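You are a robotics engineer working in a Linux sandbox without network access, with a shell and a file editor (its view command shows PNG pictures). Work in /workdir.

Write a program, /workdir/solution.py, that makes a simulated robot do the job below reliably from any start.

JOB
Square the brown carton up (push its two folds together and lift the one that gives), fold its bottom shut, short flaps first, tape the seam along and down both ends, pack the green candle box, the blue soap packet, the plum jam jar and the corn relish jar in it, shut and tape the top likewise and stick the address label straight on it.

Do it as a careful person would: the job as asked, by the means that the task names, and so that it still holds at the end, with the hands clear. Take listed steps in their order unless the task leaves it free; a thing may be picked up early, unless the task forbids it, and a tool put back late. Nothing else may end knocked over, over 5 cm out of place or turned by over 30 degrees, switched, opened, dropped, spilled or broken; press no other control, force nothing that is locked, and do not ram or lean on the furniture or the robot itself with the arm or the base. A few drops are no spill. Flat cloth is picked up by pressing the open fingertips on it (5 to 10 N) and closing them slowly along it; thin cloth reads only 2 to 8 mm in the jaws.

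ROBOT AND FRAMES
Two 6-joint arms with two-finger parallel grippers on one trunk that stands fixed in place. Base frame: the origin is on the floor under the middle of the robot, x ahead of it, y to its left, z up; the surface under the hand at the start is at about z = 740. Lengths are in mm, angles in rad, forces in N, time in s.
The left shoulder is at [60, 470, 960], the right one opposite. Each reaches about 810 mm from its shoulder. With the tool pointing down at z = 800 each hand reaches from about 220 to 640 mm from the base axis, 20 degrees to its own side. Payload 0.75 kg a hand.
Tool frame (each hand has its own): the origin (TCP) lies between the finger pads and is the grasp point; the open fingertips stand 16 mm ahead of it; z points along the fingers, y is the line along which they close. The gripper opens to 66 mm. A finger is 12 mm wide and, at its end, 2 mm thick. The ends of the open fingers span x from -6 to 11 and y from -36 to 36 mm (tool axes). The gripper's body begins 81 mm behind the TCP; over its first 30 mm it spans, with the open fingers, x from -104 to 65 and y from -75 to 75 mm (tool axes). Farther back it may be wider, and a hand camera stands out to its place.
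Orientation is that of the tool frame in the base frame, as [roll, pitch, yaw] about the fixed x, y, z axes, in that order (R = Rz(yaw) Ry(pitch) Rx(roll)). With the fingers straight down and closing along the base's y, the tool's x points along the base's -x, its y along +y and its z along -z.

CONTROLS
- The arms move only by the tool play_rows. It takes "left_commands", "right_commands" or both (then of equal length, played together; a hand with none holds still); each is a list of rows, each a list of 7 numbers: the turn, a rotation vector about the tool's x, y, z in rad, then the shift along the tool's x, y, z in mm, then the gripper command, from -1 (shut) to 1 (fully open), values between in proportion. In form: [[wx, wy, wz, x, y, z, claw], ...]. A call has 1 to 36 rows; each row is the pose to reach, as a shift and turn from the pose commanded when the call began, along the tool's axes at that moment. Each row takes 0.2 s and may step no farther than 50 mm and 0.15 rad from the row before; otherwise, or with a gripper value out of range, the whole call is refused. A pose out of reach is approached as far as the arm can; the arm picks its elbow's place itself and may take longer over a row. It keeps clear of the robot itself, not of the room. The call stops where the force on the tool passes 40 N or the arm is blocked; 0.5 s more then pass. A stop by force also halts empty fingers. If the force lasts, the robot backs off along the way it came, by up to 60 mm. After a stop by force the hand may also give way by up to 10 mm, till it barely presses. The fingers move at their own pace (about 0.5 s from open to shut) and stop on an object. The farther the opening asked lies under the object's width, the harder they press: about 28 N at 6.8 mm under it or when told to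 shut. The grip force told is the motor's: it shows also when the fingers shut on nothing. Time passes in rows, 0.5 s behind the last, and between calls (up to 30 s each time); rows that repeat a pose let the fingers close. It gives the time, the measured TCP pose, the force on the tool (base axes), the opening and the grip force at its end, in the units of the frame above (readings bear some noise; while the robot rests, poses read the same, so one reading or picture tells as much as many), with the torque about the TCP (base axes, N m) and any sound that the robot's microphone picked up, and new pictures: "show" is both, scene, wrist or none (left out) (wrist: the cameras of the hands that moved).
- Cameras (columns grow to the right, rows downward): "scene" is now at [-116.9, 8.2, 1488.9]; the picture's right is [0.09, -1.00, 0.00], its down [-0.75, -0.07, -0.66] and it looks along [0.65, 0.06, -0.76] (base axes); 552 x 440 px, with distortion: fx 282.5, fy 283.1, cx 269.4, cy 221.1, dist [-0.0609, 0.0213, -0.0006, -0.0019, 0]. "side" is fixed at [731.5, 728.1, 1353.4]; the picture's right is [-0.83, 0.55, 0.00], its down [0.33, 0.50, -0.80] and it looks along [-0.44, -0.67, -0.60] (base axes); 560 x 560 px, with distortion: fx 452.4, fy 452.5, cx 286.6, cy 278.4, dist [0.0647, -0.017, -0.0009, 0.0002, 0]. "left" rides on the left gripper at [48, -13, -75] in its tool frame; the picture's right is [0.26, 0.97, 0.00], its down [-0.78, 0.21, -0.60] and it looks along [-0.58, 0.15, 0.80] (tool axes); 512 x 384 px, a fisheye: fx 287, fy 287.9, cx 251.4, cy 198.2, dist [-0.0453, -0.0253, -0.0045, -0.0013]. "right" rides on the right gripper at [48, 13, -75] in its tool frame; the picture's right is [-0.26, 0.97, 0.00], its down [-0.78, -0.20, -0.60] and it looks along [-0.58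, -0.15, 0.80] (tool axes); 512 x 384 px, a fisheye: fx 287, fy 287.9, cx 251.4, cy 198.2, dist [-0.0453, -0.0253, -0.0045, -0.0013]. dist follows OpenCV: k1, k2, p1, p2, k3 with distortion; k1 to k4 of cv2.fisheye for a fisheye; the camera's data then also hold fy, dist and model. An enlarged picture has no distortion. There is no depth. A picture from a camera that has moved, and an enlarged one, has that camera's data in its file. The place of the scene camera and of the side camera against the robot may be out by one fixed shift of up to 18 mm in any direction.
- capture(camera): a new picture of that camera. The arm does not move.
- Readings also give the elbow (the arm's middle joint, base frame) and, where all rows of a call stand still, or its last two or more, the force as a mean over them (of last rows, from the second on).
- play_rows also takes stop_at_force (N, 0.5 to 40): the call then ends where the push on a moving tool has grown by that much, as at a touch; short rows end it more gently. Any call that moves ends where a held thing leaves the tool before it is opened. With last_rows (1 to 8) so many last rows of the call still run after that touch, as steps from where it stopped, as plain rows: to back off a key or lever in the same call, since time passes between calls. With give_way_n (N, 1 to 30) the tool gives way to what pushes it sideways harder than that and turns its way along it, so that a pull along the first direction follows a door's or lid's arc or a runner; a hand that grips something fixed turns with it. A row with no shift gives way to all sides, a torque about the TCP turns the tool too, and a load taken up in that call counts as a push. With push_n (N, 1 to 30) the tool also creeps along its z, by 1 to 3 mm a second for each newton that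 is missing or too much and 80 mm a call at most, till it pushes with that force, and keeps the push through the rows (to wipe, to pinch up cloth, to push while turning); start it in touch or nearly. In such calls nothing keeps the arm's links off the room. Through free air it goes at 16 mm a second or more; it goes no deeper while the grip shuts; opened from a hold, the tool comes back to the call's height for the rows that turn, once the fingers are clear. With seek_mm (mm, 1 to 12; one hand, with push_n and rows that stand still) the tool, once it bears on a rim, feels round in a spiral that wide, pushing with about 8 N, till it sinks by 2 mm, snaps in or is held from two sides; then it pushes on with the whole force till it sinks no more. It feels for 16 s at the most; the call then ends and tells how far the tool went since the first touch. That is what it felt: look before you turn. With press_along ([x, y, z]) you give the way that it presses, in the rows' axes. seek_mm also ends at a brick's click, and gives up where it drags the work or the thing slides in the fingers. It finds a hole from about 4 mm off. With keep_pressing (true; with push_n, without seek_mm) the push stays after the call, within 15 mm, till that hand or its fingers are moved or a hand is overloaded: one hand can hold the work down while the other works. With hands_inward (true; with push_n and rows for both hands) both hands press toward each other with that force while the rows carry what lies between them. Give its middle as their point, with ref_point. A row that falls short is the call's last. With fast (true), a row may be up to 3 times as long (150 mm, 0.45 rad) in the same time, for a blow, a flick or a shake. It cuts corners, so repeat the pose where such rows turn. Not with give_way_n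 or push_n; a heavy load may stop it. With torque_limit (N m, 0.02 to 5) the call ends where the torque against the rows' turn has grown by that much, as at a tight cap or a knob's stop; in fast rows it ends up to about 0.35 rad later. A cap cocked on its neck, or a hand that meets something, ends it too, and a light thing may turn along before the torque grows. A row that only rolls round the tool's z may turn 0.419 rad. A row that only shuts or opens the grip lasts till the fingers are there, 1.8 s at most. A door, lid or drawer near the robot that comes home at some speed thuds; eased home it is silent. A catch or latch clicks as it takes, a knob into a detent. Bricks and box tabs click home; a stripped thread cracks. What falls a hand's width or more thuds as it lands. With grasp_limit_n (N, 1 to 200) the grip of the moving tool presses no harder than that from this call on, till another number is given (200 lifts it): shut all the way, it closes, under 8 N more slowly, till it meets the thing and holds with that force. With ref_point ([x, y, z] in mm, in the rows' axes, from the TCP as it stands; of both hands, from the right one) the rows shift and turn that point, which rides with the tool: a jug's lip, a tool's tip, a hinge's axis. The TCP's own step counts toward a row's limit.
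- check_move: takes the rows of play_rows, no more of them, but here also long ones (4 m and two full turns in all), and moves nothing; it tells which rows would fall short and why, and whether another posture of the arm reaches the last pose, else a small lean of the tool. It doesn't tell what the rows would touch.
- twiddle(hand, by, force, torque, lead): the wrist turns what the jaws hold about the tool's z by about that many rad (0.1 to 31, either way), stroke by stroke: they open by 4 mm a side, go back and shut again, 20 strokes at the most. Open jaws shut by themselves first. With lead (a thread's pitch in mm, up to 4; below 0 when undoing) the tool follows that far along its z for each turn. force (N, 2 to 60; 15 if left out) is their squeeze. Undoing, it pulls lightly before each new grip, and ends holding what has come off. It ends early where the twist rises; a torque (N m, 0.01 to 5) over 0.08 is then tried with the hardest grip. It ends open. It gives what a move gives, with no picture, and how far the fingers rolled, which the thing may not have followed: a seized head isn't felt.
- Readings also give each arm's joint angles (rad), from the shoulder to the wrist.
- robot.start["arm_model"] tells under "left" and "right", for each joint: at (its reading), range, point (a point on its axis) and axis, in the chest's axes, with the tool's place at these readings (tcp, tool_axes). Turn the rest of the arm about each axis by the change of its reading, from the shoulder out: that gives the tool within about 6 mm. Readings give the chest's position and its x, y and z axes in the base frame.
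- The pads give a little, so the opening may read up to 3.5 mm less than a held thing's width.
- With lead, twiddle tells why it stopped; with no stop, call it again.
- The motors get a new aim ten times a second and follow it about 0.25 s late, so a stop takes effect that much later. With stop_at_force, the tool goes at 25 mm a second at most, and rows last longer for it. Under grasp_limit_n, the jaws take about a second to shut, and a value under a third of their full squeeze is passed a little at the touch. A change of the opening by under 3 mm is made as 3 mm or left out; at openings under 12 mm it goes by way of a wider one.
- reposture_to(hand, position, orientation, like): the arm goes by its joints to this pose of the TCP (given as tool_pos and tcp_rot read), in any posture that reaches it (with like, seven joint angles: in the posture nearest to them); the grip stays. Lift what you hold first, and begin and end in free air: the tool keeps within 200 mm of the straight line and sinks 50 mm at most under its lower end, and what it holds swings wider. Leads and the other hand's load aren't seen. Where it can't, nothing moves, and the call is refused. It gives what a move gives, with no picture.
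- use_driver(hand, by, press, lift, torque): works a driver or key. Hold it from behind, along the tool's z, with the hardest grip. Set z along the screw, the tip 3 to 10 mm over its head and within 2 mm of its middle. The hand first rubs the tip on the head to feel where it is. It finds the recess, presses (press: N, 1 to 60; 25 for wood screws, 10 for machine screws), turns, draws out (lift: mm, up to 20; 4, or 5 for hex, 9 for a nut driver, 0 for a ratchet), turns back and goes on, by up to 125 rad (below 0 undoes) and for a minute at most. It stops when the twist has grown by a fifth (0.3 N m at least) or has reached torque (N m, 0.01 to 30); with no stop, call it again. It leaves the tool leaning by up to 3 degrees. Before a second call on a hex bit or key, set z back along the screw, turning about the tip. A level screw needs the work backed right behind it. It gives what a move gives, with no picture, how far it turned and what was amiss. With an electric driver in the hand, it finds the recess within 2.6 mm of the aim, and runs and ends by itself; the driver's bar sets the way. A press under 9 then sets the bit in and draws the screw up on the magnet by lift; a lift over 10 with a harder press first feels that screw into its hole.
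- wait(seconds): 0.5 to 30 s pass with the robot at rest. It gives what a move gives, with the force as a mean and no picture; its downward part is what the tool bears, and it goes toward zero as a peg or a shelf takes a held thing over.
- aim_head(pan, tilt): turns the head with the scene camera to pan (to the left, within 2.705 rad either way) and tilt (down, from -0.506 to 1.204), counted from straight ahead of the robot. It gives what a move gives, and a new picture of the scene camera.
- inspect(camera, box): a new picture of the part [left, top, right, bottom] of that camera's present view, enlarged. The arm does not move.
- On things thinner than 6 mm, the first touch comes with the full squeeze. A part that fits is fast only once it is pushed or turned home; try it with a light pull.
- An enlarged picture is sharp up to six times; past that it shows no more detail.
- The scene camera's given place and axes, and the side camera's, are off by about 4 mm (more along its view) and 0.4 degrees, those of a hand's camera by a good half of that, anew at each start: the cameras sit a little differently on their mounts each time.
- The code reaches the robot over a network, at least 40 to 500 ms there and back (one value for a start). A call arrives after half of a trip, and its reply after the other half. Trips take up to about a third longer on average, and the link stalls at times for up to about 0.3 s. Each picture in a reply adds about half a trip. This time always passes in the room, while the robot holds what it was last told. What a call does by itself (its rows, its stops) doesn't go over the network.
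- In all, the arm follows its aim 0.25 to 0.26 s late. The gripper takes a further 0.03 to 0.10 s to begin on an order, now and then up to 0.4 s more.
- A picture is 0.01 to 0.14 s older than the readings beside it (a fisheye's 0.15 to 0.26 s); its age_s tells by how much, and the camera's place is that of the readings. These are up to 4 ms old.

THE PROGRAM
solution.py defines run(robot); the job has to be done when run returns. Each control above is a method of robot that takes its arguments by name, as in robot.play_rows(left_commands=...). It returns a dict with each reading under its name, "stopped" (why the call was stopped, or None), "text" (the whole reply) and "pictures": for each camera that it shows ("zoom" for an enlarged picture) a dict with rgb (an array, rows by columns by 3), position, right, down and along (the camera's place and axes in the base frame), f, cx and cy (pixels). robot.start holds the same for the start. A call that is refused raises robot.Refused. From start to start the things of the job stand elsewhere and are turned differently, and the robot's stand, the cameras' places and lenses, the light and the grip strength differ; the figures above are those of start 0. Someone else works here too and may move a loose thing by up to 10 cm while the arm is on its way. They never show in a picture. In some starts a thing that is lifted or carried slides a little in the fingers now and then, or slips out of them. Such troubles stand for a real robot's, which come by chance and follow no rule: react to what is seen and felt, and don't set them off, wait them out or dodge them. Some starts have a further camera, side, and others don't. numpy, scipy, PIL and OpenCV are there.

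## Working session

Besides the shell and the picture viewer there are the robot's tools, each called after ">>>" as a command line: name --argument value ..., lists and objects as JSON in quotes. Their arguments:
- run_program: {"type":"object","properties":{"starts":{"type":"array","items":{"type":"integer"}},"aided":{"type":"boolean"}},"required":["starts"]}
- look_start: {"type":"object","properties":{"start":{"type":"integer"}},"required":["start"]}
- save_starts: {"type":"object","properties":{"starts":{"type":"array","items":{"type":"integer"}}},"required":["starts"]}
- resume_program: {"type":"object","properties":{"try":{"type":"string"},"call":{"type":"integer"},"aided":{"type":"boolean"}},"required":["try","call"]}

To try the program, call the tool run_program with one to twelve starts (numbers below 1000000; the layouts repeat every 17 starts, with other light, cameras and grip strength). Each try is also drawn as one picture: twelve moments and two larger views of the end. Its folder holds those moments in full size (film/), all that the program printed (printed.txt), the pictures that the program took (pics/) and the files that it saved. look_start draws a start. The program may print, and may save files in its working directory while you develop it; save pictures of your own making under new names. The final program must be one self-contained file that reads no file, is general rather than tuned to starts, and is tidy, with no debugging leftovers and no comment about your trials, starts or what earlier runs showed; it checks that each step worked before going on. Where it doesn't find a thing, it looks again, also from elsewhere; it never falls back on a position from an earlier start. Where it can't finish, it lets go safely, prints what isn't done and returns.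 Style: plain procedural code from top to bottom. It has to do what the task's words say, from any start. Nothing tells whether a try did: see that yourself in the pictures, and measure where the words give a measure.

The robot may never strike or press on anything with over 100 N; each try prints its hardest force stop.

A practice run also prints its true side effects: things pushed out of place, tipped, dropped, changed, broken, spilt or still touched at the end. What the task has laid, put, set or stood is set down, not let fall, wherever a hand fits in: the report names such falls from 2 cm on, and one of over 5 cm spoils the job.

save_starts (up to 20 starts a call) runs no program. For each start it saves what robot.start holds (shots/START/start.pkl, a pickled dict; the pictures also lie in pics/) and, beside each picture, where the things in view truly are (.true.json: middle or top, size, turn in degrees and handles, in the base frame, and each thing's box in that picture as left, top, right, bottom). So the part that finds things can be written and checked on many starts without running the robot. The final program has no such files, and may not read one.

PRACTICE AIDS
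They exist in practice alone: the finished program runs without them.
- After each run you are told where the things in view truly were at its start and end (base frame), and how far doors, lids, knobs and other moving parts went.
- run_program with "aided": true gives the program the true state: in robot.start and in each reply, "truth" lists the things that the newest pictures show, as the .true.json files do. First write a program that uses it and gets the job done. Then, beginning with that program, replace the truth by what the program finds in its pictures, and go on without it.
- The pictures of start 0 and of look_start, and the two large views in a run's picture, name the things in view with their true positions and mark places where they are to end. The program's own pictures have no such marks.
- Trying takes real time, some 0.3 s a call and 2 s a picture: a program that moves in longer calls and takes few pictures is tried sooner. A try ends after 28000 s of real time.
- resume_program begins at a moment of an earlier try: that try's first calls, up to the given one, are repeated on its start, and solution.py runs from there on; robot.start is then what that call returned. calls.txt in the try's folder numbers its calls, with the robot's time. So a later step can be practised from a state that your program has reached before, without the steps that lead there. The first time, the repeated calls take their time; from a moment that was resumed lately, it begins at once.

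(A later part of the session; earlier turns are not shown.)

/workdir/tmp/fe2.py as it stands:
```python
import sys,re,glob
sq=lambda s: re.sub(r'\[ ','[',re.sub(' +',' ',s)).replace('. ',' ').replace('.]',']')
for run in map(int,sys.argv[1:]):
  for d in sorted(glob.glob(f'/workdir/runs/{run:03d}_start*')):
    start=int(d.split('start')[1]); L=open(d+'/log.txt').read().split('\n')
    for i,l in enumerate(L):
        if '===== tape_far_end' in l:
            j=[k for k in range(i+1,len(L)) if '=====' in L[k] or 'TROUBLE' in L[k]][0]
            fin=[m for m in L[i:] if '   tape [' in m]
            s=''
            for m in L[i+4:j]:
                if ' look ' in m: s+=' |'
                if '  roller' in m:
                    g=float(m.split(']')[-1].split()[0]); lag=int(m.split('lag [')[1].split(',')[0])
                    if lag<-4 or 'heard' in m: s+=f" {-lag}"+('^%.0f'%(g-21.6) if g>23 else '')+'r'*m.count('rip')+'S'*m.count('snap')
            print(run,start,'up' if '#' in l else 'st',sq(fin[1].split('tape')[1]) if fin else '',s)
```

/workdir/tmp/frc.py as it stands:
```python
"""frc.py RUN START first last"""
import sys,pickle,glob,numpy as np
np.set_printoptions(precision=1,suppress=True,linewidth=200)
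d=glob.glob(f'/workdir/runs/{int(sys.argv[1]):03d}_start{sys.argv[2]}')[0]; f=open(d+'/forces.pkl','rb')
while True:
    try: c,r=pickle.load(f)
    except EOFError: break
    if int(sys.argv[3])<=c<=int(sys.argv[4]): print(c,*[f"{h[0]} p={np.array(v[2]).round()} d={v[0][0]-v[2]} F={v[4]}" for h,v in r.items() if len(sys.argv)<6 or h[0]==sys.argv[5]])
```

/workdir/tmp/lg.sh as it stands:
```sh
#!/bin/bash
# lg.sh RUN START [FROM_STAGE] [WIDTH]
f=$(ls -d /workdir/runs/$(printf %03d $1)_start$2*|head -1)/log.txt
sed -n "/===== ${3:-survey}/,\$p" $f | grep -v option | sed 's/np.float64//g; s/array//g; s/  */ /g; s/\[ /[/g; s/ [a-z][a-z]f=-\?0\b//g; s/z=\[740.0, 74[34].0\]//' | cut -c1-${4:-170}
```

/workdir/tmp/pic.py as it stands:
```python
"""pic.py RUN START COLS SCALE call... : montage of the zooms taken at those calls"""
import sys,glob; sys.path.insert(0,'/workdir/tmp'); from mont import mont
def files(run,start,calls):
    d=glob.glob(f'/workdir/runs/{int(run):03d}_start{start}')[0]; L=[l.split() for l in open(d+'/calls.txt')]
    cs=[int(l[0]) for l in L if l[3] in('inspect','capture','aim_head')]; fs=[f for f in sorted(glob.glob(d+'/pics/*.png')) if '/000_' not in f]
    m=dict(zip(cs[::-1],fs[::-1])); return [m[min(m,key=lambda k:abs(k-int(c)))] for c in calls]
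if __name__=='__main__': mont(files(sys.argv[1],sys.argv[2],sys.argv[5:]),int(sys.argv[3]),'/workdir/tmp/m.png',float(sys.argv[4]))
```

```bash
cd /workdir && bash tmp/lg.sh 107 213 "square_up" 200 | grep -v "saw " | head -70; bash tmp/lg.sh 107 211 "square_up" 200 | grep -v "saw " | head -42
```

```text
[68 163.2] ===== square_up()
[71 173.3] look [437. -166.] yaw 71 wall 2 m 0.97 err [-1. -4. -0. 0.] 
[85 188.9] touch 0.8 -10.5
[96 201.2] squeezed at 11.7 l: e=[2.6 -0.5 3.2] F=[2. 24. 0.] gap=0/25N r: e=[0.3 -0.3 -0.2] F=[-6. -20. -1.] gap=57/11N
[98 204.7] lifted -4.8 l: e=[3. -0.2 3.1] F=[3. 19. 2.] gap=0/26N r: e=[-1.1 -6.3 -5.4] F=[-5. -16. -7.] gap=57/8N
[99 204.7] true [455. -145.] yaw 74 wall 23 tilt=2 z=740 btf=3 rtf=-2
[102 209.4] look [453. -157.] yaw 74 wall 2 m 0.97 err [-1. -4. -0. 0.] 
[105 213.3] look [453. -157.] yaw 74 wall 2 m 0.97 err [-1. -4. -0. 0.] 
[119 228.7] touch -2.5 -10.0
[136 247.1] look [454. -155.] yaw 74 wall 2 m 0.96 err [-1. -4. -0. 0.] 
[139 250.2] look [453. -155.] yaw 74 wall 2 m 0.97 err [-1. -4. -0. 0.] 
[153 265.8] touch -2.1 -10.4
[164 277.8] squeezed at 7.0 l: e=[1.9 1.3 0.4] F=[5. 20. -1.] gap=0/26N r: e=[-0.1 1. 0.3] F=[-6. -19. 2.] gap=57/10N
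[166 281.3] lifted -8.0 l: e=[2. 0.9 0.6] F=[5. 12. -2.] gap=0/26N r: e=[1.3 -1.3 3.9] F=[-6. -14. 2.] gap=56/6N
[167 281.3] true [465. -128.] yaw 74 wall 30 tilt=1 z=740 
[168 283.7] arc l: e=[1.5 1.3 -2.3] F=[6. 10. -4.] gap=0/26N r: e=[4.5 -0.7 9. ] F=[-7. -13. 9.] gap=55/4N
[169 285.6] arc l: e=[2.3 3.6 -2.8] F=[-4. 13. 2.] gap=0/26N r: e=[3. -1.6 8.5] F=[-7. -7. 8.] gap=55/1N
[170 287.5] arc l: e=[1.7 3.8 -3. ] F=[-4. 9. 1.] gap=0/26N r: e=[2. -1.4 9. ] F=[-4. -6. 5.] gap=54/0N
[178 298.5] caged l: e=[-0.8 -0.9 -2.2] F=[-6. 4. 2.] gap=0/26N r: e=[-7.8 -8.5 -23.1] F=[2. 1. 2.] gap=66/0N
[179 298.5] true [444. -193.] yaw 74 wall 33 
[179 298.5] TROUBLE the carton has sunk back open_carton:1400 g:2451 square_up:1301
[186 314.9] marks [8438. 8177. 12662. 12644. 8037.]
[187 314.9] look [441. -197.] yaw 73 wall 33 m 0.96 err [-2. -3. -1. -0.] 
[188 314.9] ===== square_up()
[191 326.7] look [441. -197.] yaw 73 wall 33 m 0.95 err [-2. -4. -1. 0.] 
[205 345.0] arc l: e=[-4.3 -9. 10.4] F=[4. 4. -2.] gap=0/26N r: e=[2.3 4.4 4.8] F=[-1. -6. 2.] gap=55/2N
[206 346.9] arc l: e=[0.3 -4.6 5.9] F=[-4. 11. 4.] gap=0/26N r: e=[1.5 1.7 4.8] F=[-1. -2. -0.] gap=54/1N
[207 348.7] arc l: e=[5.1 1.8 2.5] F=[0. 5. 2.] gap=0/26N r: e=[2.4 0.4 5. ] F=[-5. -3. 5.] gap=54/0N
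[211 355.4] caged l: e=[5.6 2.3 1.5] F=[-0. 6. 2.] gap=0/26N r: e=[1.1 -1.9 5.7] F=[-3. -5. 12.] gap=66/0N
[212 355.4] true [444. -181.] yaw 76 wall 93 
[215 365.5] bent l: e=[-3.4 1.9 -0.8] F=[4. 1. 1.] gap=0/26N r: e=[0.5 2.1 6.7] F=[-2. 1. 11.] gap=66/0N
[216 365.5] true [450. -157.] yaw 76 wall 111 
[219 369.6] bent l: e=[-3.5 1.9 -0.8] F=[5. 0. 1.] gap=0/26N r: e=[-3.9 -0.2 -7.4] F=[0. 0. 12.] gap=66/0N
[220 369.6] true [452. -147.] yaw 76 wall 135 
[222 372.3] look [433. -194.] yaw 76 wall 120 m 0.86 err [-2. -4. 0. -1.] 
[222 372.3] ===== stand_up()
[222 372.3] TROUBLE the left hand cannot reach [448. -130. 951.] open_carton:1401 g:2451 stand_up:1357 approach:527 choose:2392 choose:456
[229 384.2] marks [8506. 4415. 5363. 6038. 9287.]
[230 384.2] look [421. -251.] yaw 76 wall 102 m 0.72 err [-6. -20. 0. 11.] 
[231 384.2] ===== stand_up()
[231 384.2] TROUBLE the left hand cannot reach [440. -171. 970.] open_carton:1401 g:2451 stand_up:1357 approach:527 choose:2392 choose:456
[238 396.1] marks [9608. 4289. 5103. 6929. 8184.]
[239 396.1] look [422. -244.] yaw 76 wall 99 m 0.67 err [-5. -13. 0. 7.] 
[240 396.1] ===== stand_up()
[240 396.1] TROUBLE the left hand cannot reach [440. -170. 972.] open_carton:1401 g:2451 stand_up:1357 approach:527 choose:2392 choose:456
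[246 408.2] TROUBLE given up
[246 408.2] END
[247 408.2] true [427. -231.] yaw 76 wall 91 
[248 408.2] true [427. -231.] yaw 76 wall 91 
[46 96.9] ===== square_up()
[49 109.5] look [396. -20.] yaw 90 wall 2 m 0.97 err [-7. 1. -0. 0.] 
[63 121.5] touch 0.4 -9.2
[75 132.5] squeezed at 6.4 l: e=[1.7 -0.6 0. ] F=[0. 22. 3.] gap=0/16N r: e=[-0.9 1.6 -0.1] F=[-0. -18. 2.] gap=58/10N
[77 135.5] lifted -9.3 l: e=[2.1 -0.2 0. ] F=[1. 16. -1.] gap=0/16N r: e=[2.1 2.7 8.1] F=[-2. -14. 2.] gap=56/6N
[78 135.5] true [408. 7.] yaw 89 wall 30 
[79 137.2] arc l: e=[0.9 0.2 -2.1] F=[2. 6. -5.] gap=0/16N r: e=[1.3 4.9 11.1] F=[-1. -11. 6.] gap=55/2N
[80 138.8] arc l: e=[1.3 -0.3 0.1] F=[-3. 7. 1.] gap=0/16N r: e=[-0. 2.3 10. ] F=[2. 1. 2.] gap=55/1N
[81 140.5] arc l: e=[0.1 1.6 -0.9] F=[-2. 6. 1.] gap=0/16N r: e=[2.1 0.5 9.5] F=[3. 2. 2.] gap=54/1N
[84 145.7] caged l: e=[-0.8 -0.6 -1.4] F=[-3. 8. 2.] gap=0/16N r: e=[5. -2.6 8. ] F=[-3. -9. 13.] gap=66/0N
[85 145.7] true [406. -107.] yaw 89 wall 54 
[94 158.5] bent l: e=[-2.7 2.2 -0.2] F=[4. 1. 2.] gap=0/17N r: e=[-5.2 -8.7 -23.4] F=[0. 1. 2.] gap=66/0N
[95 158.5] true [405. -90.] yaw 93 wall 32 tilt=4 z=743 fbf=2
[102 164.8] bent l: e=[-2.7 2.2 -0.2] F=[4. 1. 2.] gap=0/16N r: e=[-10.6 -13.6 -27.7] F=[-3. -3. 3.] gap=66/0N
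[103 164.8] true [396. -56.] yaw 95 wall 19 tilt=5 z=745 fbf=2
[105 166.9] look [390. -53.] yaw 95 wall 28 m 0.97 err [-5. 0. -0. -0.] 
[105 166.9] TROUBLE the carton did not open open_carton:1400 g:2451 square_up:1318
[112 177.9] marks [11699. 7006. 11693. 11696. 7001.]
[113 177.9] look [390. -53.] yaw 95 wall 28 m 0.95 err [-5. 1. -0. -0.] 
[114 177.9] ===== square_up()
[117 189.4] look [390. -53.] yaw 95 wall 28 m 0.94 err [-5. 0. -0. -0.] 
[129 202.2] arc l: e=[1.7 -6.7 3.3] F=[2. 3. -2.] gap=0/16N r: e=[-2.3 9. 9.9] F=[-3. -6. 2.] gap=54/1N
[130 203.8] arc l: e=[-0.7 -3.4 3.5] F=[-4. 6. 2.] gap=0/16N r: e=[-2.1 5.3 6.3] F=[1. -1. -1.] gap=54/0N
[131 205.4] arc l: e=[1.9 1.4 0.3] F=[-3. 7. 3.] gap=0/16N r: e=[0.6 1.9 6.7] F=[4. 3. 0.] gap=54/0N
[133 209.8] caged l: e=[1.9 1.3 -1.7] F=[-2. 9. 2.] gap=0/16N r: e=[2.9 -1.1 7.2] F=[-8. -10. 12.] gap=66/1N
[134 209.8] true [399. -108.] yaw 96 wall 94 
[139 220.1] bent l: e=[-0. 1.1 0. ] F=[5. 1. 2.] gap=0/17N r: e=[0.5 5.3 6.4] F=[0. 2. 12.] gap=66/1N
[140 220.1] true [397. -81.] yaw 96 wall 112 
[145 224.8] bent l: e=[-0. 1.1 0. ] F=[4. 0. 3.] gap=0/17N r: e=[-4.7 2.3 -6.6] F=[1. 3. 11.] gap=66/1N
[146 224.8] true [392. -58.] yaw 97 wall 135 
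[148 227.0] look [385. -79.] yaw 98 wall 116 m 0.86 err [-5. 2. 0. -1.] 
[148 227.0] ===== stand_up()
[150 233.6] look [386. -79.] yaw 98 wall 115 m 0.80 err [-5. 2. 0. -1.] 
[155 238.6] left holds l: e=[2. 2.3 6.9] F=[-2. 3. 14.] gap=0/16N r: e=[-5.6 -4.7 -7.7] F=[2. 4. 4.] gap=66/1N
[157 240.0] look [386. -79.] yaw 98 wall 115 m 0.82 err [-5. 2. 0. -1.] 
[160 251.0] look [386. -80.] yaw 98 wall 116 m 0.76 err [-5. 1. 0. -0.] 
[164 255.7] pinched l: e=[2.8 1.7 7.1] F=[-1. 2. 13.] gap=0/16N r: e=[-1. -1. -3.1] F=[2. 2. -8.] gap=3/22N
[169 270.1] true [355. -2.] yaw 35 wall 87 bbf=-4
[169 270.1] down l: e=[-0. 2.1 1.9] F=[5. 1. 2.] gap=0/16N r: e=[0.1 0.6 7.4] F=[2. 1. 4.] gap=2/22N
[172 273.6] look [348. -2.] yaw 34 wall 88 m 0.95 err [-7. 0. -1. 1.] bbf=-4
[172 273.6] ===== fold_bottom_short_flaps
[174 280.1] look [348. -2.] yaw 34 wall 88 m 0.93 err [-7. 0. -1. 1.] bbf=-4
```

```bash
cd /workdir && bash tmp/lg.sh 107 210 "turn_for_taping2" 220 | head -64; bash tmp/lg.sh 107 211 "tape_along" 200 | grep -v "saw " | grep -B32 -A12 "felt nothing" | head -80
```

```text
[335 671.8] ===== turn_for_taping2
[338 683.2] look [365. 3.] yaw 25 wall 91 m 0.85 err [-8. -1. 0. 0.] 
[346 693.9] look [366. 29.] yaw 44 wall 91 m 0.87 err [-9. -2. -0. 0.] 
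[346 693.9] ===== spread_flaps
[350 712.4] look [366. 29.] yaw 44 wall 91 m 0.87 err [-9. -2. -0. 0.] 
[355 722.2] spread l: e=[3.6 -2.2 4. ] F=[4. -3. 7.] gap=0/22N r: e=[-3.6 8.7 9.9] F=[-0. 3. 7.] gap=0/20N
[356 722.2] true [374. 34.] yaw 44 wall 91 btf=-77 ftf=-85
[358 725.0] look [365. 32.] yaw 43 wall 91 m 0.81 err [-10. -2. -1. 0.] btf=-39 ftf=-43
[359 731.8] ===== pack,'green candle box'
[362 737.9] saw candle [280. 403. -17.] m 0.93 err [-7. -4. 1.]
[368 745.8] gripped l: e=[1.5 -2.7 1. ] F=[1. -0. 4.] gap=39/28N r: e=[-0.2 -2.1 -3.5] F=[4. 0. 2.] gap=0/20N
[371 753.8] look [365. 31.] yaw 44 wall 92 m 0.70 err [-9. -2. -0. 1.] btf=-39 ftf=-43 rbf=93
[380 766.6] placed l: e=[1.9 1.4 -0.3] F=[-4. 6. -1.] gap=39/28N r: e=[-0.2 -2.1 -3.5] F=[4. -2. 2.] gap=0/20N
[381 766.6] true [374. 34.] yaw 44 wall 91 btf=-39
[385 772.6] in green candle box [52. -62. -75.] -1 1
[385 772.6] ===== pack,'blue soap packet'
[389 788.5] saw soap [337. 220. -97.] m 0.67 err [-5. -4. -1.]
[393 791.9] !! ['stopped in row 1 (left hand): the force on the tool passed its limit at 40 N (the readings are from after the stop); the commanded pose is now the measured one']
[393 793.2] TROUBLE stopped in row 1 (left hand): the force on the tool passed its limit at 40 N (the readings are from after the stop); the commanded pose is now the measured one pack:2083 take:2003 grip:1628 approach:5
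[400 808.1] marks [7229.]
[401 808.1] look [348. 34.] yaw 62 wall 92 m 0.86 err [-7. 2. -0. 3.] 
[402 808.1] saw tape [488. 299. -83.] m 0.66
[402 808.1] saw soap [332. 224. -110.] m 0.40 err [-10. -0. -14.]
[402 808.1] saw jam [245. 294. 0.] m 0.69 err [-8. -2. 0.]
[402 808.1] saw relish [352. 325. 0.] m 0.64 err [-9. -3. 0.]
[405 817.5] saw soap [336. 220. -96.] m 0.69 err [-6. -4. -0.]
[410 824.7] gripped l: e=[-2.1 -1.2 -0. ] F=[-1. 2. 5.] gap=44/28N r: e=[0.5 -2.7 -5.6] F=[4. -1. 2.] gap=0/21N
[414 838.2] look [359. 14.] yaw 62 wall 91 m 0.85 err [-9. -2. -0. 0.] btf=-39 ftf=-37
[416 840.1] look [359. 14.] yaw 62 wall 91 m 0.86 err [-9. -2. -0. 0.] btf=-39 ftf=-37
[422 849.8] placed l: e=[-0.3 0.1 2. ] F=[-5. 6. -1.] gap=44/28N r: e=[0.5 -2.7 -5.7] F=[4. -1. 2.] gap=0/21N
[423 849.8] true [368. 16.] yaw 62 wall 91 btf=-39
[427 856.1] in green candle box [49. -64. -76.] -1 0
[427 856.1] in blue soap packet [43. -67. -41.] -2 0
[427 856.1] ===== pack,'plum jam jar'
[430 863.7] saw jam [245. 292. -0.] m 0.85 err [-8. -4. 0.]
[436 871.4] gripped l: e=[-1.2 -1.4 0.3] F=[1. 0. 2.] gap=51/28N r: e=[0.5 -2.7 -5.7] F=[3. -2. 1.] gap=0/21N
[439 878.5] look [364. 12.] yaw 61 wall 91 m 0.85 err [-9. -1. 0. 0.] btf=-39 ftf=-37
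[447 890.0] placed l: e=[2.1 1.7 2.5] F=[0. -2. -0.] gap=51/28N r: e=[0.4 -2.7 -5.7] F=[3. 0. 2.] gap=0/20N
[448 890.0] true [373. 13.] yaw 61 wall 91 btf=-39 ftf=-37
[452 896.0] in green candle box [49. -59. -76.] 0 0
[452 896.0] in blue soap packet [44. -63. -41.] -1 0
[452 896.0] in plum jam jar [77. 13. -62.] 38 0
[452 896.0] ===== pack,'corn relish jar'
[455 903.1] saw relish [356. 326. 0.] m 0.53 err [-5. -2. 0.]
[461 910.7] gripped l: e=[-2.9 0.5 -2.4] F=[0. -1. 2.] gap=51/28N r: e=[0.4 -2.7 -5.7] F=[4. -2. 3.] gap=0/21N
[464 917.1] look [364. 12.] yaw 61 wall 91 m 0.88 err [-9. -1. -0. 0.] btf=-39 ftf=-37
[471 927.6] placed l: e=[-0.9 0.5 1.1] F=[1. -2. 0.] gap=51/28N r: e=[0.4 -2.7 -5.8] F=[3. -1. 3.] gap=0/21N
[472 927.6] true [373. 13.] yaw 61 wall 91 ftf=-38
[476 934.0] in green candle box [49. -59. -76.] 0 0
[476 934.0] in blue soap packet [44. -63. -41.] -1 0
[476 934.0] in plum jam jar [77. 14. -62.] 38 0
[476 934.0] in corn relish jar [9. 15. -66.] 69 0
[476 934.0] ===== seal2
[476 934.0] ===== shut_top()
[479 942.2] look [364. 12.] yaw 61 wall 91 m 0.88 err [-9. -1. -0. 0.] btf=-39 ftf=-38
[484 953.1] short flaps l: e=[3. -1.3 5.1] F=[3. -1. 6.] gap=0/22N r: e=[-2.5 5.1 7.4] F=[3. 3. 4.] gap=66/0N
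[485 953.1] true [373. 13.] yaw 61 wall 91 ftf=-38 ltf=102 rtf=103
[487 960.7] TROUBLE the right hand cannot reach [580. -27. 894.] seal:2303 g:2451 shut_top:2129 approach:527 choose:2392 choose:456
[494 975.7] marks [5917.]
[495 975.7] look [367. 14.] yaw 60 wall 91 m 0.88 err [-8. 1. -0. 3.] 
[496 975.7] saw tape [488. 298. -83.] m 0.70
[496 975.7] ===== shut_top()
[499 989.5] look [367. 14.] yaw 60 wall 91 m 0.88 err [-10. -2. -0. 0.] btf=-39 ftf=-40 ltf=90 rtf=61
[502 998.0] short flaps l: e=[1. -0.5 1.9] F=[1. -2. 5.] gap=0/22N r: e=[0.8 1.1 2.8] F=[2. 0. 3.] gap=66/0N
[533 917.5] roller [-111. 8. -34.] lag [5, -3, -1] F [7, 4, 7] 23.4 
[534 918.4] roller [-97. 8. -31.] lag [5, -3, -1] F [7, 5, 8] 24.5 
[535 919.1] roller [-84. 9. -26.] lag [5, -3, -2] F [8, 4, 8] 25.6 
[536 920.2] roller [-72. 9. -21.] lag [5, -3, -2] F [6, 3, 7] 26.6 
[537 921.0] roller [-61. 11. -16.] lag [6, -4, -2] F [7, 3, 6] 28.3 
[538 921.0] !! ['heard: rip']
[538 923.6] roller [-29. 11. 45.] lag [11, -3, -13] F [4, 1, 6] 31.3 heard: rip
[539 923.6] !! ['heard: snap, rip, rip']
[539 927.4] roller [-116. 5. 27.] lag [0, -2, -3] F [5, 6, 5] 23.2 heard: snap, rip, rip
[539 927.4] ===== tape_along() #
[540 927.4] look [369. 19.] yaw 44 wall 91 m 0.83 err [-7. -1. -0. 1.] btf=90 ftf=90 ltf=90 rtf=90
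[545 930.8] held [48. 7. -9. 1. -7. 5.] m 0.65 roller [-86. -8. 3.] err c [-1. 2. -10.] h [0. 0. -11.]
[550 935.0] held [45. 4. -9. -0. -11. 4.] m 0.60 roller [-121. -6. 30.] err c [-3. 4. -7.] h [-2. 3. -7.]
[553 937.0] held [44. 1. -8. -1. -14. 3.] m 0.56 roller [-118. -4. 28.] err c [-4. 6. -5.] h [-3. 6. -5.]
[554 938.2] roller [-113. 7. 22.] lag [2, 1, 0] F [2, 3, 6] 22.3 
[555 939.0] roller [-113. 9. 18.] lag [-1, 0, 1] F [0, 0, 1] 22.1 
[556 939.8] roller [-112. 9. 14.] lag [-1, 1, 0] F [0, 2, 2] 22.1 
[557 940.6] roller [-112. 9. 11.] lag [-1, 0, -1] F [0, 0, 0] 22.1 
[558 941.4] roller [-113. 7. 11.] lag [-1, 0, -5] F [1, 0, -1] 22.1 
[559 941.4] !! ['heard: rip']
[559 942.2] roller [-116. 8. 4.] lag [-1, 0, -2] F [1, 1, 0] 22.0 heard: rip
[560 943.0] roller [-118. 8. 0.] lag [0, 1, -2] F [1, 0, 0] 21.8 
[561 943.8] roller [-119. 10. -6.] lag [1, 0, 0] F [1, 0, 2] 21.8 
[562 944.6] roller [-119. 10. -11.] lag [1, 0, 1] F [2, 1, 1] 21.8 
[563 945.4] roller [-119. 10. -15.] lag [1, 0, 1] F [2, 0, 2] 21.8 
[564 946.2] roller [-118. 10. -18.] lag [0, 0, 1] F [1, 1, 2] 21.8 
[565 947.0] roller [-119. 10. -23.] lag [0, 0, 1] F [2, 0, 1] 21.8 
[566 947.8] roller [-119. 10. -27.] lag [0, 0, 1] F [2, 1, 2] 21.8 
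[567 948.6] roller [-118. 11. -31.] lag [1, -1, 1] F [2, 0, 1] 21.8 
[568 949.4] roller [-118. 11. -35.] lag [1, -1, 1] F [2, 0, 2] 21.8 
[569 950.2] roller [-118. 11. -39.] lag [1, -1, 1] F [1, 1, 1] 21.8 
[570 951.0] roller [-118. 11. -43.] lag [1, -1, 1] F [2, 0, 1] 21.8 
[570 951.0] TROUBLE the roller felt nothing seal:2306 tape_seam:1885 g:2451 tape_along:1777 press_roller:1729
[573 953.8] !! ['heard: snap']
[575 957.2] ===== put_gun_back() #
[578 963.2] held [51. -2. -15. 2. -9. -6.] m 0.72 roller [371. 120. 103.] err c [-15. 8. -2.] h [-5. 6. -6.]
[589 997.9] marks [6023. 5693. 3746.]
[590 997.9] look [369. 20.] yaw 43 wall 92 m 0.96 err [-5. 2. -1. 3.] 
[591 997.9] ===== fold_long_flaps() #
[594 1009.6] look [369. 20.] yaw 43 wall 92 m 0.95 err [-7. -0. -1. 1.] btf=90 ftf=90 ltf=90 rtf=90
[599 1018.2] folded l: e=[2.7 -0.8 9.4] F=[-3. 5. 11.] gap=0/16N r: e=[3. 0.8 9.3] F=[1. -2. 5.] gap=0/16N
[600 1018.2] true [376. 20.] yaw 44 wall 91 btf=90 ftf=90 ltf=90 rtf=90
[603 1023.2] holding l: e=[3.9 -0.6 9.5] F=[-2. 0. 10.] gap=0/16N r: e=[6.2 -0.5 13.7] F=[3. 3. 8.] gap=66/0N
[605 1025.0] look [374. 19.] yaw 45 wall 92 m 0.94 err [-5. 1. -0. 1.] btf=90 ftf=90 ltf=90 rtf=90
[605 1025.0] marks [8710. 8682. 7264.]
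```

```bash
cd /workdir && export OMP_NUM_THREADS=1; grep -n "option" runs/107_start210/log.txt | grep -i "soap\|slide" | cut -c1-250; python3 tmp/frc.py 107 210 385 399 l; python3 tmp/pic.py 107 210 3 1 381 389 401; for s in 107 204 205 206 207 208 209 211 212 214; do echo $s; grep "option" runs/107_start$s/log.txt | grep "pack" | grep -v "{}" | cut -c1-200 | sed 's/.*pack,//; s/option.*{/{/' | sort -u | tr '\n' ';'; echo; done
```

```text
34:[48 113.0]    open_carton left option 28/81 margin 0.44 q4 0.55 elbow 1.40 {'blue soap packet': 6, 'corn relish jar': 12}
38:[54 129.5]    option: slide corn relish jar [237.9 204.9] [360.  324.9] 85.0 [-14, 33]
41:[63 153.1]    option: slide blue soap packet [318.7 173. ] [334.5 218. ] 7.0 [-13, 12]
241:[385 772.6]    pack,'blue soap packet' left option 0/2 margin 0.73 q4 0.65 elbow 1.77 {'carton': -24}
251:[402 808.1]    pack,'blue soap packet' left option 0/2 margin 0.73 q4 0.64 elbow 1.77 {'carton': -29}
254:[411 826.7]    pack,'blue soap packet' left option 0/1 margin 0.49 q4 0.83 elbow 1.06 {}
256:[414 838.2]    pack,'blue soap packet' left option 0/1 margin 0.41 q4 0.90 elbow 0.91 {}
386 l p=[ 505.  164. 1127.] d=[-4.8  0.7  8.9] F=[5.0, -4.4, 2.4]
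387 l p=[356. 223. 847.] d=[-18.3   6.3 -17.8] F=[7.4, -1.1, 15.8]
390 l p=[355. 220. 847.] d=[-11.3  -0.4 -14.7] F=[-2.6, 7.2, 12.3]
391 l p=[353. 219. 847.] d=[-24.3   8.8 -30.5] F=[7.2, 2.7, 24.9]
392 l p=[350. 220. 845.] d=[-29.8  11.1 -36.4] F=[9.4, 4.8, 30.9]
393 l p=[350. 220. 848.] d=[-34.1  12.9 -42. ] F=[1.3, -0.7, 11.0]
394 l p=[350. 219. 849.] d=[-0.4  0.2 -0.3] F=[0.8, 0.8, 9.4]
395 l p=[350. 219. 849.] d=[-0.4  0.2 -0.3] F=[1.6, 1.5, 9.2]
396 l p=[332. 225. 857.] d=[ 5.2 -4.3 14.1] F=[-0.8, 1.3, -2.0]
397 l p=[334. 223. 906.] d=[ 3.7 -2.7 15.3] F=[-0.1, 0.5, -3.4]
398 l p=[334. 223. 906.] d=[ 3.8 -2.7 14.6] F=[-0.6, -0.1, -3.1]
399 l p=[ 315.  546. 1090.] d=[-2.9 -0.2 10.4] F=[-0.5, -0.1, -3.2]
107
[67 128.9]    free_carton left {'blue soap packet': 11};[82 143.4]    free_carton left {'blue soap packet': 12};[82 143.4]    square_up left {'blue soap packet': 12};
204
'green candle box' left {'corn relish jar': 7};[51 112.5]    free_carton left {'green candle box': 14, 'blue soap packet': 1, 'corn relish jar': 15};[51 112.5]    open_carton left {'green candle box': 14, 'blue soap packet': 1, 'corn relish jar': 15};[68 137.0]    free_carton left {'green candle box': 13, 'blue soap packet': 4, 'corn relish jar': 3};[86 153.9]    free_carton left {'green candle box': 7, 'blue soap packet': 5};[86 153.9]    square_up left {'green candle box': 7, 'blue soap packet': 5};
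205
[48 100.2]    open_carton left {'blue soap packet': 3};[54 111.2]    option: slide blue soap packet [414.9 298.2] [431.8 328.2] 7.0 [4, 27];
206
'corn relish jar' left {'carton': 0};'green candle box' left {'red tape gun': 14};[282 536.5]    put_gun_back left {'blue soap packet': 12};[286 541.0]    put_gun_back left {'blue soap packet': 12};[47 108.5]    open_carton left {'blue soap packet': 8, 'corn relish jar': 12};[56 125.8]    option: slide blue soap packet [469.4 213.1] [496.9 228.1] 7.0 [-3, 28];[76 152.3]    free_carton left {'corn relish jar': 15, 'blue soap packet': 10};[76 152.3]    square_up left {'corn relish jar': 15, 'blue soap packet': 10};
207
'green candle box' left {'red tape gun': 11};[48 112.4]    open_carton left {'blue soap packet': 4};[67 144.0]    option: slide blue soap packet [410.5 200.2] [385.3 455.2] 85.0 [-46, 134];
208
'blue soap packet' left {'carton': -9};'green candle box' left {'plum jam jar': -2};[46 93.8]    free_carton left {'blue soap packet': 14};[46 93.8]    open_carton left {'blue soap packet': 14};
209
'blue soap packet' left {'stand': -12};[65 113.7]    free_carton left {'blue soap packet': 7};[72 126.3]    option: slide blue soap packet [298.5 309.5] [255.  549.5] 85.0 [9, 128];
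211

212
'blue soap packet' left {'red tape gun': 6};
214
'green candle box' left {'carton': 8};
```

View /workdir/tmp/m.png

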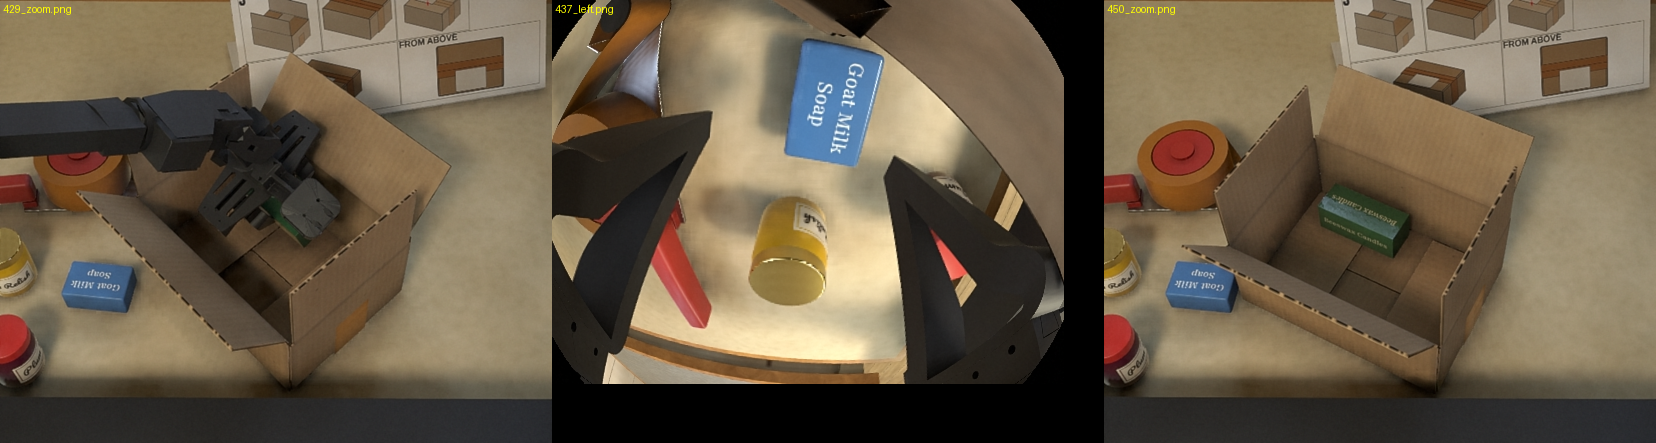

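```bash
cd /workdir && export OMP_NUM_THREADS=1; cat tmp/mv.py; python3 tmp/mv.py 107; python3 tmp/mv.py 106
```

```text
"""mv.py RUN: when loose things moved, by truth"""
import sys; sys.path.insert(0,'/workdir/tmp')
from tp import *
for d in sorted(glob.glob(f'runs/{int(sys.argv[1]):03d}_start*')):
    last={}; out=[]
    try: S=list(unpickle(d+'/truth.pkl'))
    except FileNotFoundError: continue
    for call,stage,truth,arms,box in S:
        for t in truth:
            n=t['name']
            if n not in (*GOODS,'address label') : continue
            c=np.array(t['centre'])
            if n in last and np.linalg.norm(c-last[n][1])>4 and abs(c[2]-last[n][1][2])<3 and abs(c[2]-(815 if 'label' in n else 740+GOODS[n][2]/2))<2.5: out.append(f"{n.split()[-2]}@{last[n][0]}-{call}({stage[:12]}){(c-last[n][1])[:2]}")
            last[n]=(call,c)
    print(d[5:],*out)
107_start107
107_start204
107_start205 soap@51-60(square_up)[17. 30.]
107_start206 soap@50-61(free_carton)[28. 13.] candle@343-347(pack,'green )[-38.  61.]
107_start207 relish@51-63(open_carton)[15. 75.] soap@63-74(square_up)[-28. 254.]
107_start208
107_start209 soap@68-81(square_up)[-50. 241.]
107_start210 relish@51-60(open_carton)[119. 122.] soap@60-68(free_carton)[15. 48.]
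107_start211
107_start212 relish@50-63(square_up)[ -3. 207.] soap@164-171(fold_bottom_)[12. 17.]
107_start213 relish@50-59(open_carton)[149.  89.] soap@59-71(square_up)[-77. 312.]
107_start214 candle@52-62(open_carton)[-74.   1.] relish@62-71(free_carton)[144. 152.]
106_start102 jam@398-401(pack,'plum j)[ 57. -24.]
106_start103 soap@53-62(square_up)[13. 31.]
106_start104 relish@70-80(free_carton)[-31. 179.] soap@80-92(square_up)[-17. 281.]
106_start105 relish@50-60(open_carton)[29. 73.] soap@60-71(square_up)[-26. 253.]
106_start107
106_start109
106_start112 candle@53-63(open_carton)[-72.  -1.] relish@63-73(free_carton)[146. 150.]
106_start116 relish@52-61(free_carton)[119.  88.] jam@404-411(pack,'green )[-5.  0.]
106_start118
106_start89 soap@66-78(square_up)[-70. 237.]
106_start90 address@377-379(turn_over)[-3. -8.]
106_start96
```

```bash
cd /workdir && export OMP_NUM_THREADS=1; python3 tmp/ne.py 107 | cut -c1-200; python3 tmp/fe2.py 107 | cut -c1-200
```

```text
107 107 st yaw 41 tries 1  [15 15 15 rel [-1.  1. -4.] | [1]  [-131 11 -52] lag [9, -6, -3] F [8, 5, 6] 21.8 heard: rip
107 107 up yaw 44 tries 1  [13 13 12 rel [  1.  -1. -11.] | [1]  [-130 8 -37] lag [8, -3, -1] F [8, 5, 8] 21.8 heard: rip
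107 204 st yaw 38 tries 1  [17 17 17 rel [ -0.  -2. -11.] | [1]  [-130 8 -54] lag [10, -3, 0] F [8, 5, 6] 22.1 heard: rip
107 204 up yaw 43 tries 1  [17 16 16 rel [ -1.  -2. -14.] | [1]  [-128 7 -35] lag [7, -4, -4] F [8, 5, 7] 22.1 heard: rip
107 205 st yaw 34 tries 1  [18 17 17 rel [ 1.  0. -5.] | [7]  [-58 15 13] lag [9, -2, 2] F [7, 1, 9] 30.3 heard: rip, rip
107 205 up yaw 42 tries 1  [14 14 12 rel [  4.  -6. -18.] | [4]  [-86 6 -24] lag [6, -3, -4] F [7, 4, 8] 25.5 heard: rip
107 206 st yaw 35 tries 1  [22 20 20 rel [-0. -2. -9.] | [2]  [-119 7 -53] lag [8, -1, 0] F [7, 6, 6] 22.9 heard: rip
107 206 up yaw 44 tries 1  [15 14 14 rel [-1. -1. -9.] | [1]  [-129 7 -36] lag [9, -4, -3] F [7, 5, 7] 22.1 heard: rip
107 207 st yaw 34 tries 1  [18 18 19 rel [-0. -2. -8.] | [1]  [-133 5 -55] lag [12, 0, 0] F [8, 5, 5] 21.8 heard: rip
107 207 up yaw 43 tries 1  [14 14 13 rel [  1.  -1. -11.] | [1]  [-130 8 -36] lag [9, -4, -3] F [8, 5, 8] 21.8 heard: rip
107 208 st yaw 37 tries 1  [17 17 17 rel [-2.  3.  0.] | [7]  [-64 17 10] lag [13, -3, 1] F [7, 0, 10] 28.7 heard: rip
107 208 up yaw 43 tries 1  [15 16 15 rel [-1.  2. -4.] | [1]  [-132 8 -37] lag [9, -3, -2] F [8, 5, 7] 21.8 heard: rip
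107 209 st yaw 40 tries 1  [15 15 14 rel [-1.  0. -1.] | [7]  [-71 17 14] lag [14, -4, 1] F [8, 0, 9] 28.3 heard: rip, rip
107 209 up yaw 46 tries 1  [15 15 13 rel [ 1. -1. -6.] | [1]  [-129 8 -36] lag [7, -4, -2] F [9, 5, 8] 21.8 heard: rip
107 210 st yaw 33 tries 1  [19 18 18 rel [  2.  -3. -10.] | [2]  [-118 8 -50] lag [8, -3, -2] F [6, 4, 6] 23.2 heard: rip
107 211 st yaw 35 tries 1  [19 18 19 rel [ 3. -1. -8.] | [3]  [-101 8 -47] lag [7, -3, -2] F [7, 4, 6] 24.5 heard: rip
107 211 up yaw 43 tries 2  [15 14 13 rel [  2.  -2. -13.] | [3]  [-103 9 -32] lag [8, -3, 0] F [6, 4, 8] 24.1 heard: rip
107 211 up yaw 45 tries 1  [15 14 13 rel [-0.  1. -9.] | [5]  [-78 8 -20] lag [7, -1, -4] F [7, 4, 8] 26.5 heard: rip
107 212 st yaw 37 tries 1  [22 21 22 rel [  2.  -5. -10.] | [1]  [-131 4 -51] lag [11, -1, -4] F [7, 4, 6] 22.1 heard: rip
107 212 up yaw 47 tries 1  [20 20 20 rel [ 0.  0. -8.] | [1]  [-132 8 -38] lag [10, -3, -1] F [8, 6, 7] 22.1 heard: rip
107 214 st yaw 35 tries 1  [19 22 21 rel [ 2. -0. -7.] | [2]  [-120 8 -53] lag [10, -2, 0] F [7, 5, 6] 22.8 heard: rip
107 214 up yaw 43 tries 1  [16 15 15 rel [-1.  0. -8.] | [1]  [-130 8 -37] lag [9, -4, -2] F [7, 7, 6] 22.0 heard: rip
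107 107 st  [19 19 19]  | 18r 18 18 18 17rr 12S
107 107 up  [20 19 19]  | 17r 19 16 20 20rr 12S
107 204 st  [20 19 19]  | 22r 21 21rr 12^2S
107 204 up  [20 20 20]  | 13r 22r 22 21r 8^2rrS
107 205 st  [20 19 20]  6 5 | 5 5r 20r 19 12^2r 9^2 2^2S
107 205 up  [20 19 18]  | 5 19r 19 18 20 15^2r 5^3S
107 206 st  [18 19 18]  | 5 6r 20r 20 18r 12^2S
107 206 up  [20 20 19]  | 6r 20r 20 20 20 20rr 9^2S
107 207 st  [21 19 18]  | 8 20r 20 20 20 19rr 13S
107 207 up  [18 18 18]  | 9 20r 20 19 19 19rr 13rS
107 208 st  [20 19 18]  | 5 29r 29 28 28 23rr 14^2 1^2S
107 208 up  [19 17 18]  | 5 22r 22 21 21 21rr 11^2rS
107 209 st  [18 18 19]  | 20r 20 19 20 19rr 12S
107 209 up  [19 20 19]  | 7 18r 19 18 19 20rr 12rS
107 210 st  [20 19 18]  | 20r 20 20r 19 16r 12S
107 211 st  [21 19 21]  | 18r 16 12^2r 8^2S
107 211 up  [21 20 20]  | 8 20r 20 18r 21 16^2rrS 6^3rS
107 212 st  [21 20 20]  | 21r 21 20 20 20rr 9^2S
107 212 up  [21 20 20]  5 | 16 9 20r 21 20r 12^2rS 5
107 214 st  [22 20 20]  | 1r 19 20 19 20 19rr 9^2S
107 214 up  [20 18 17]  | 12 18r 20 17 21 20rr 10^2S
```

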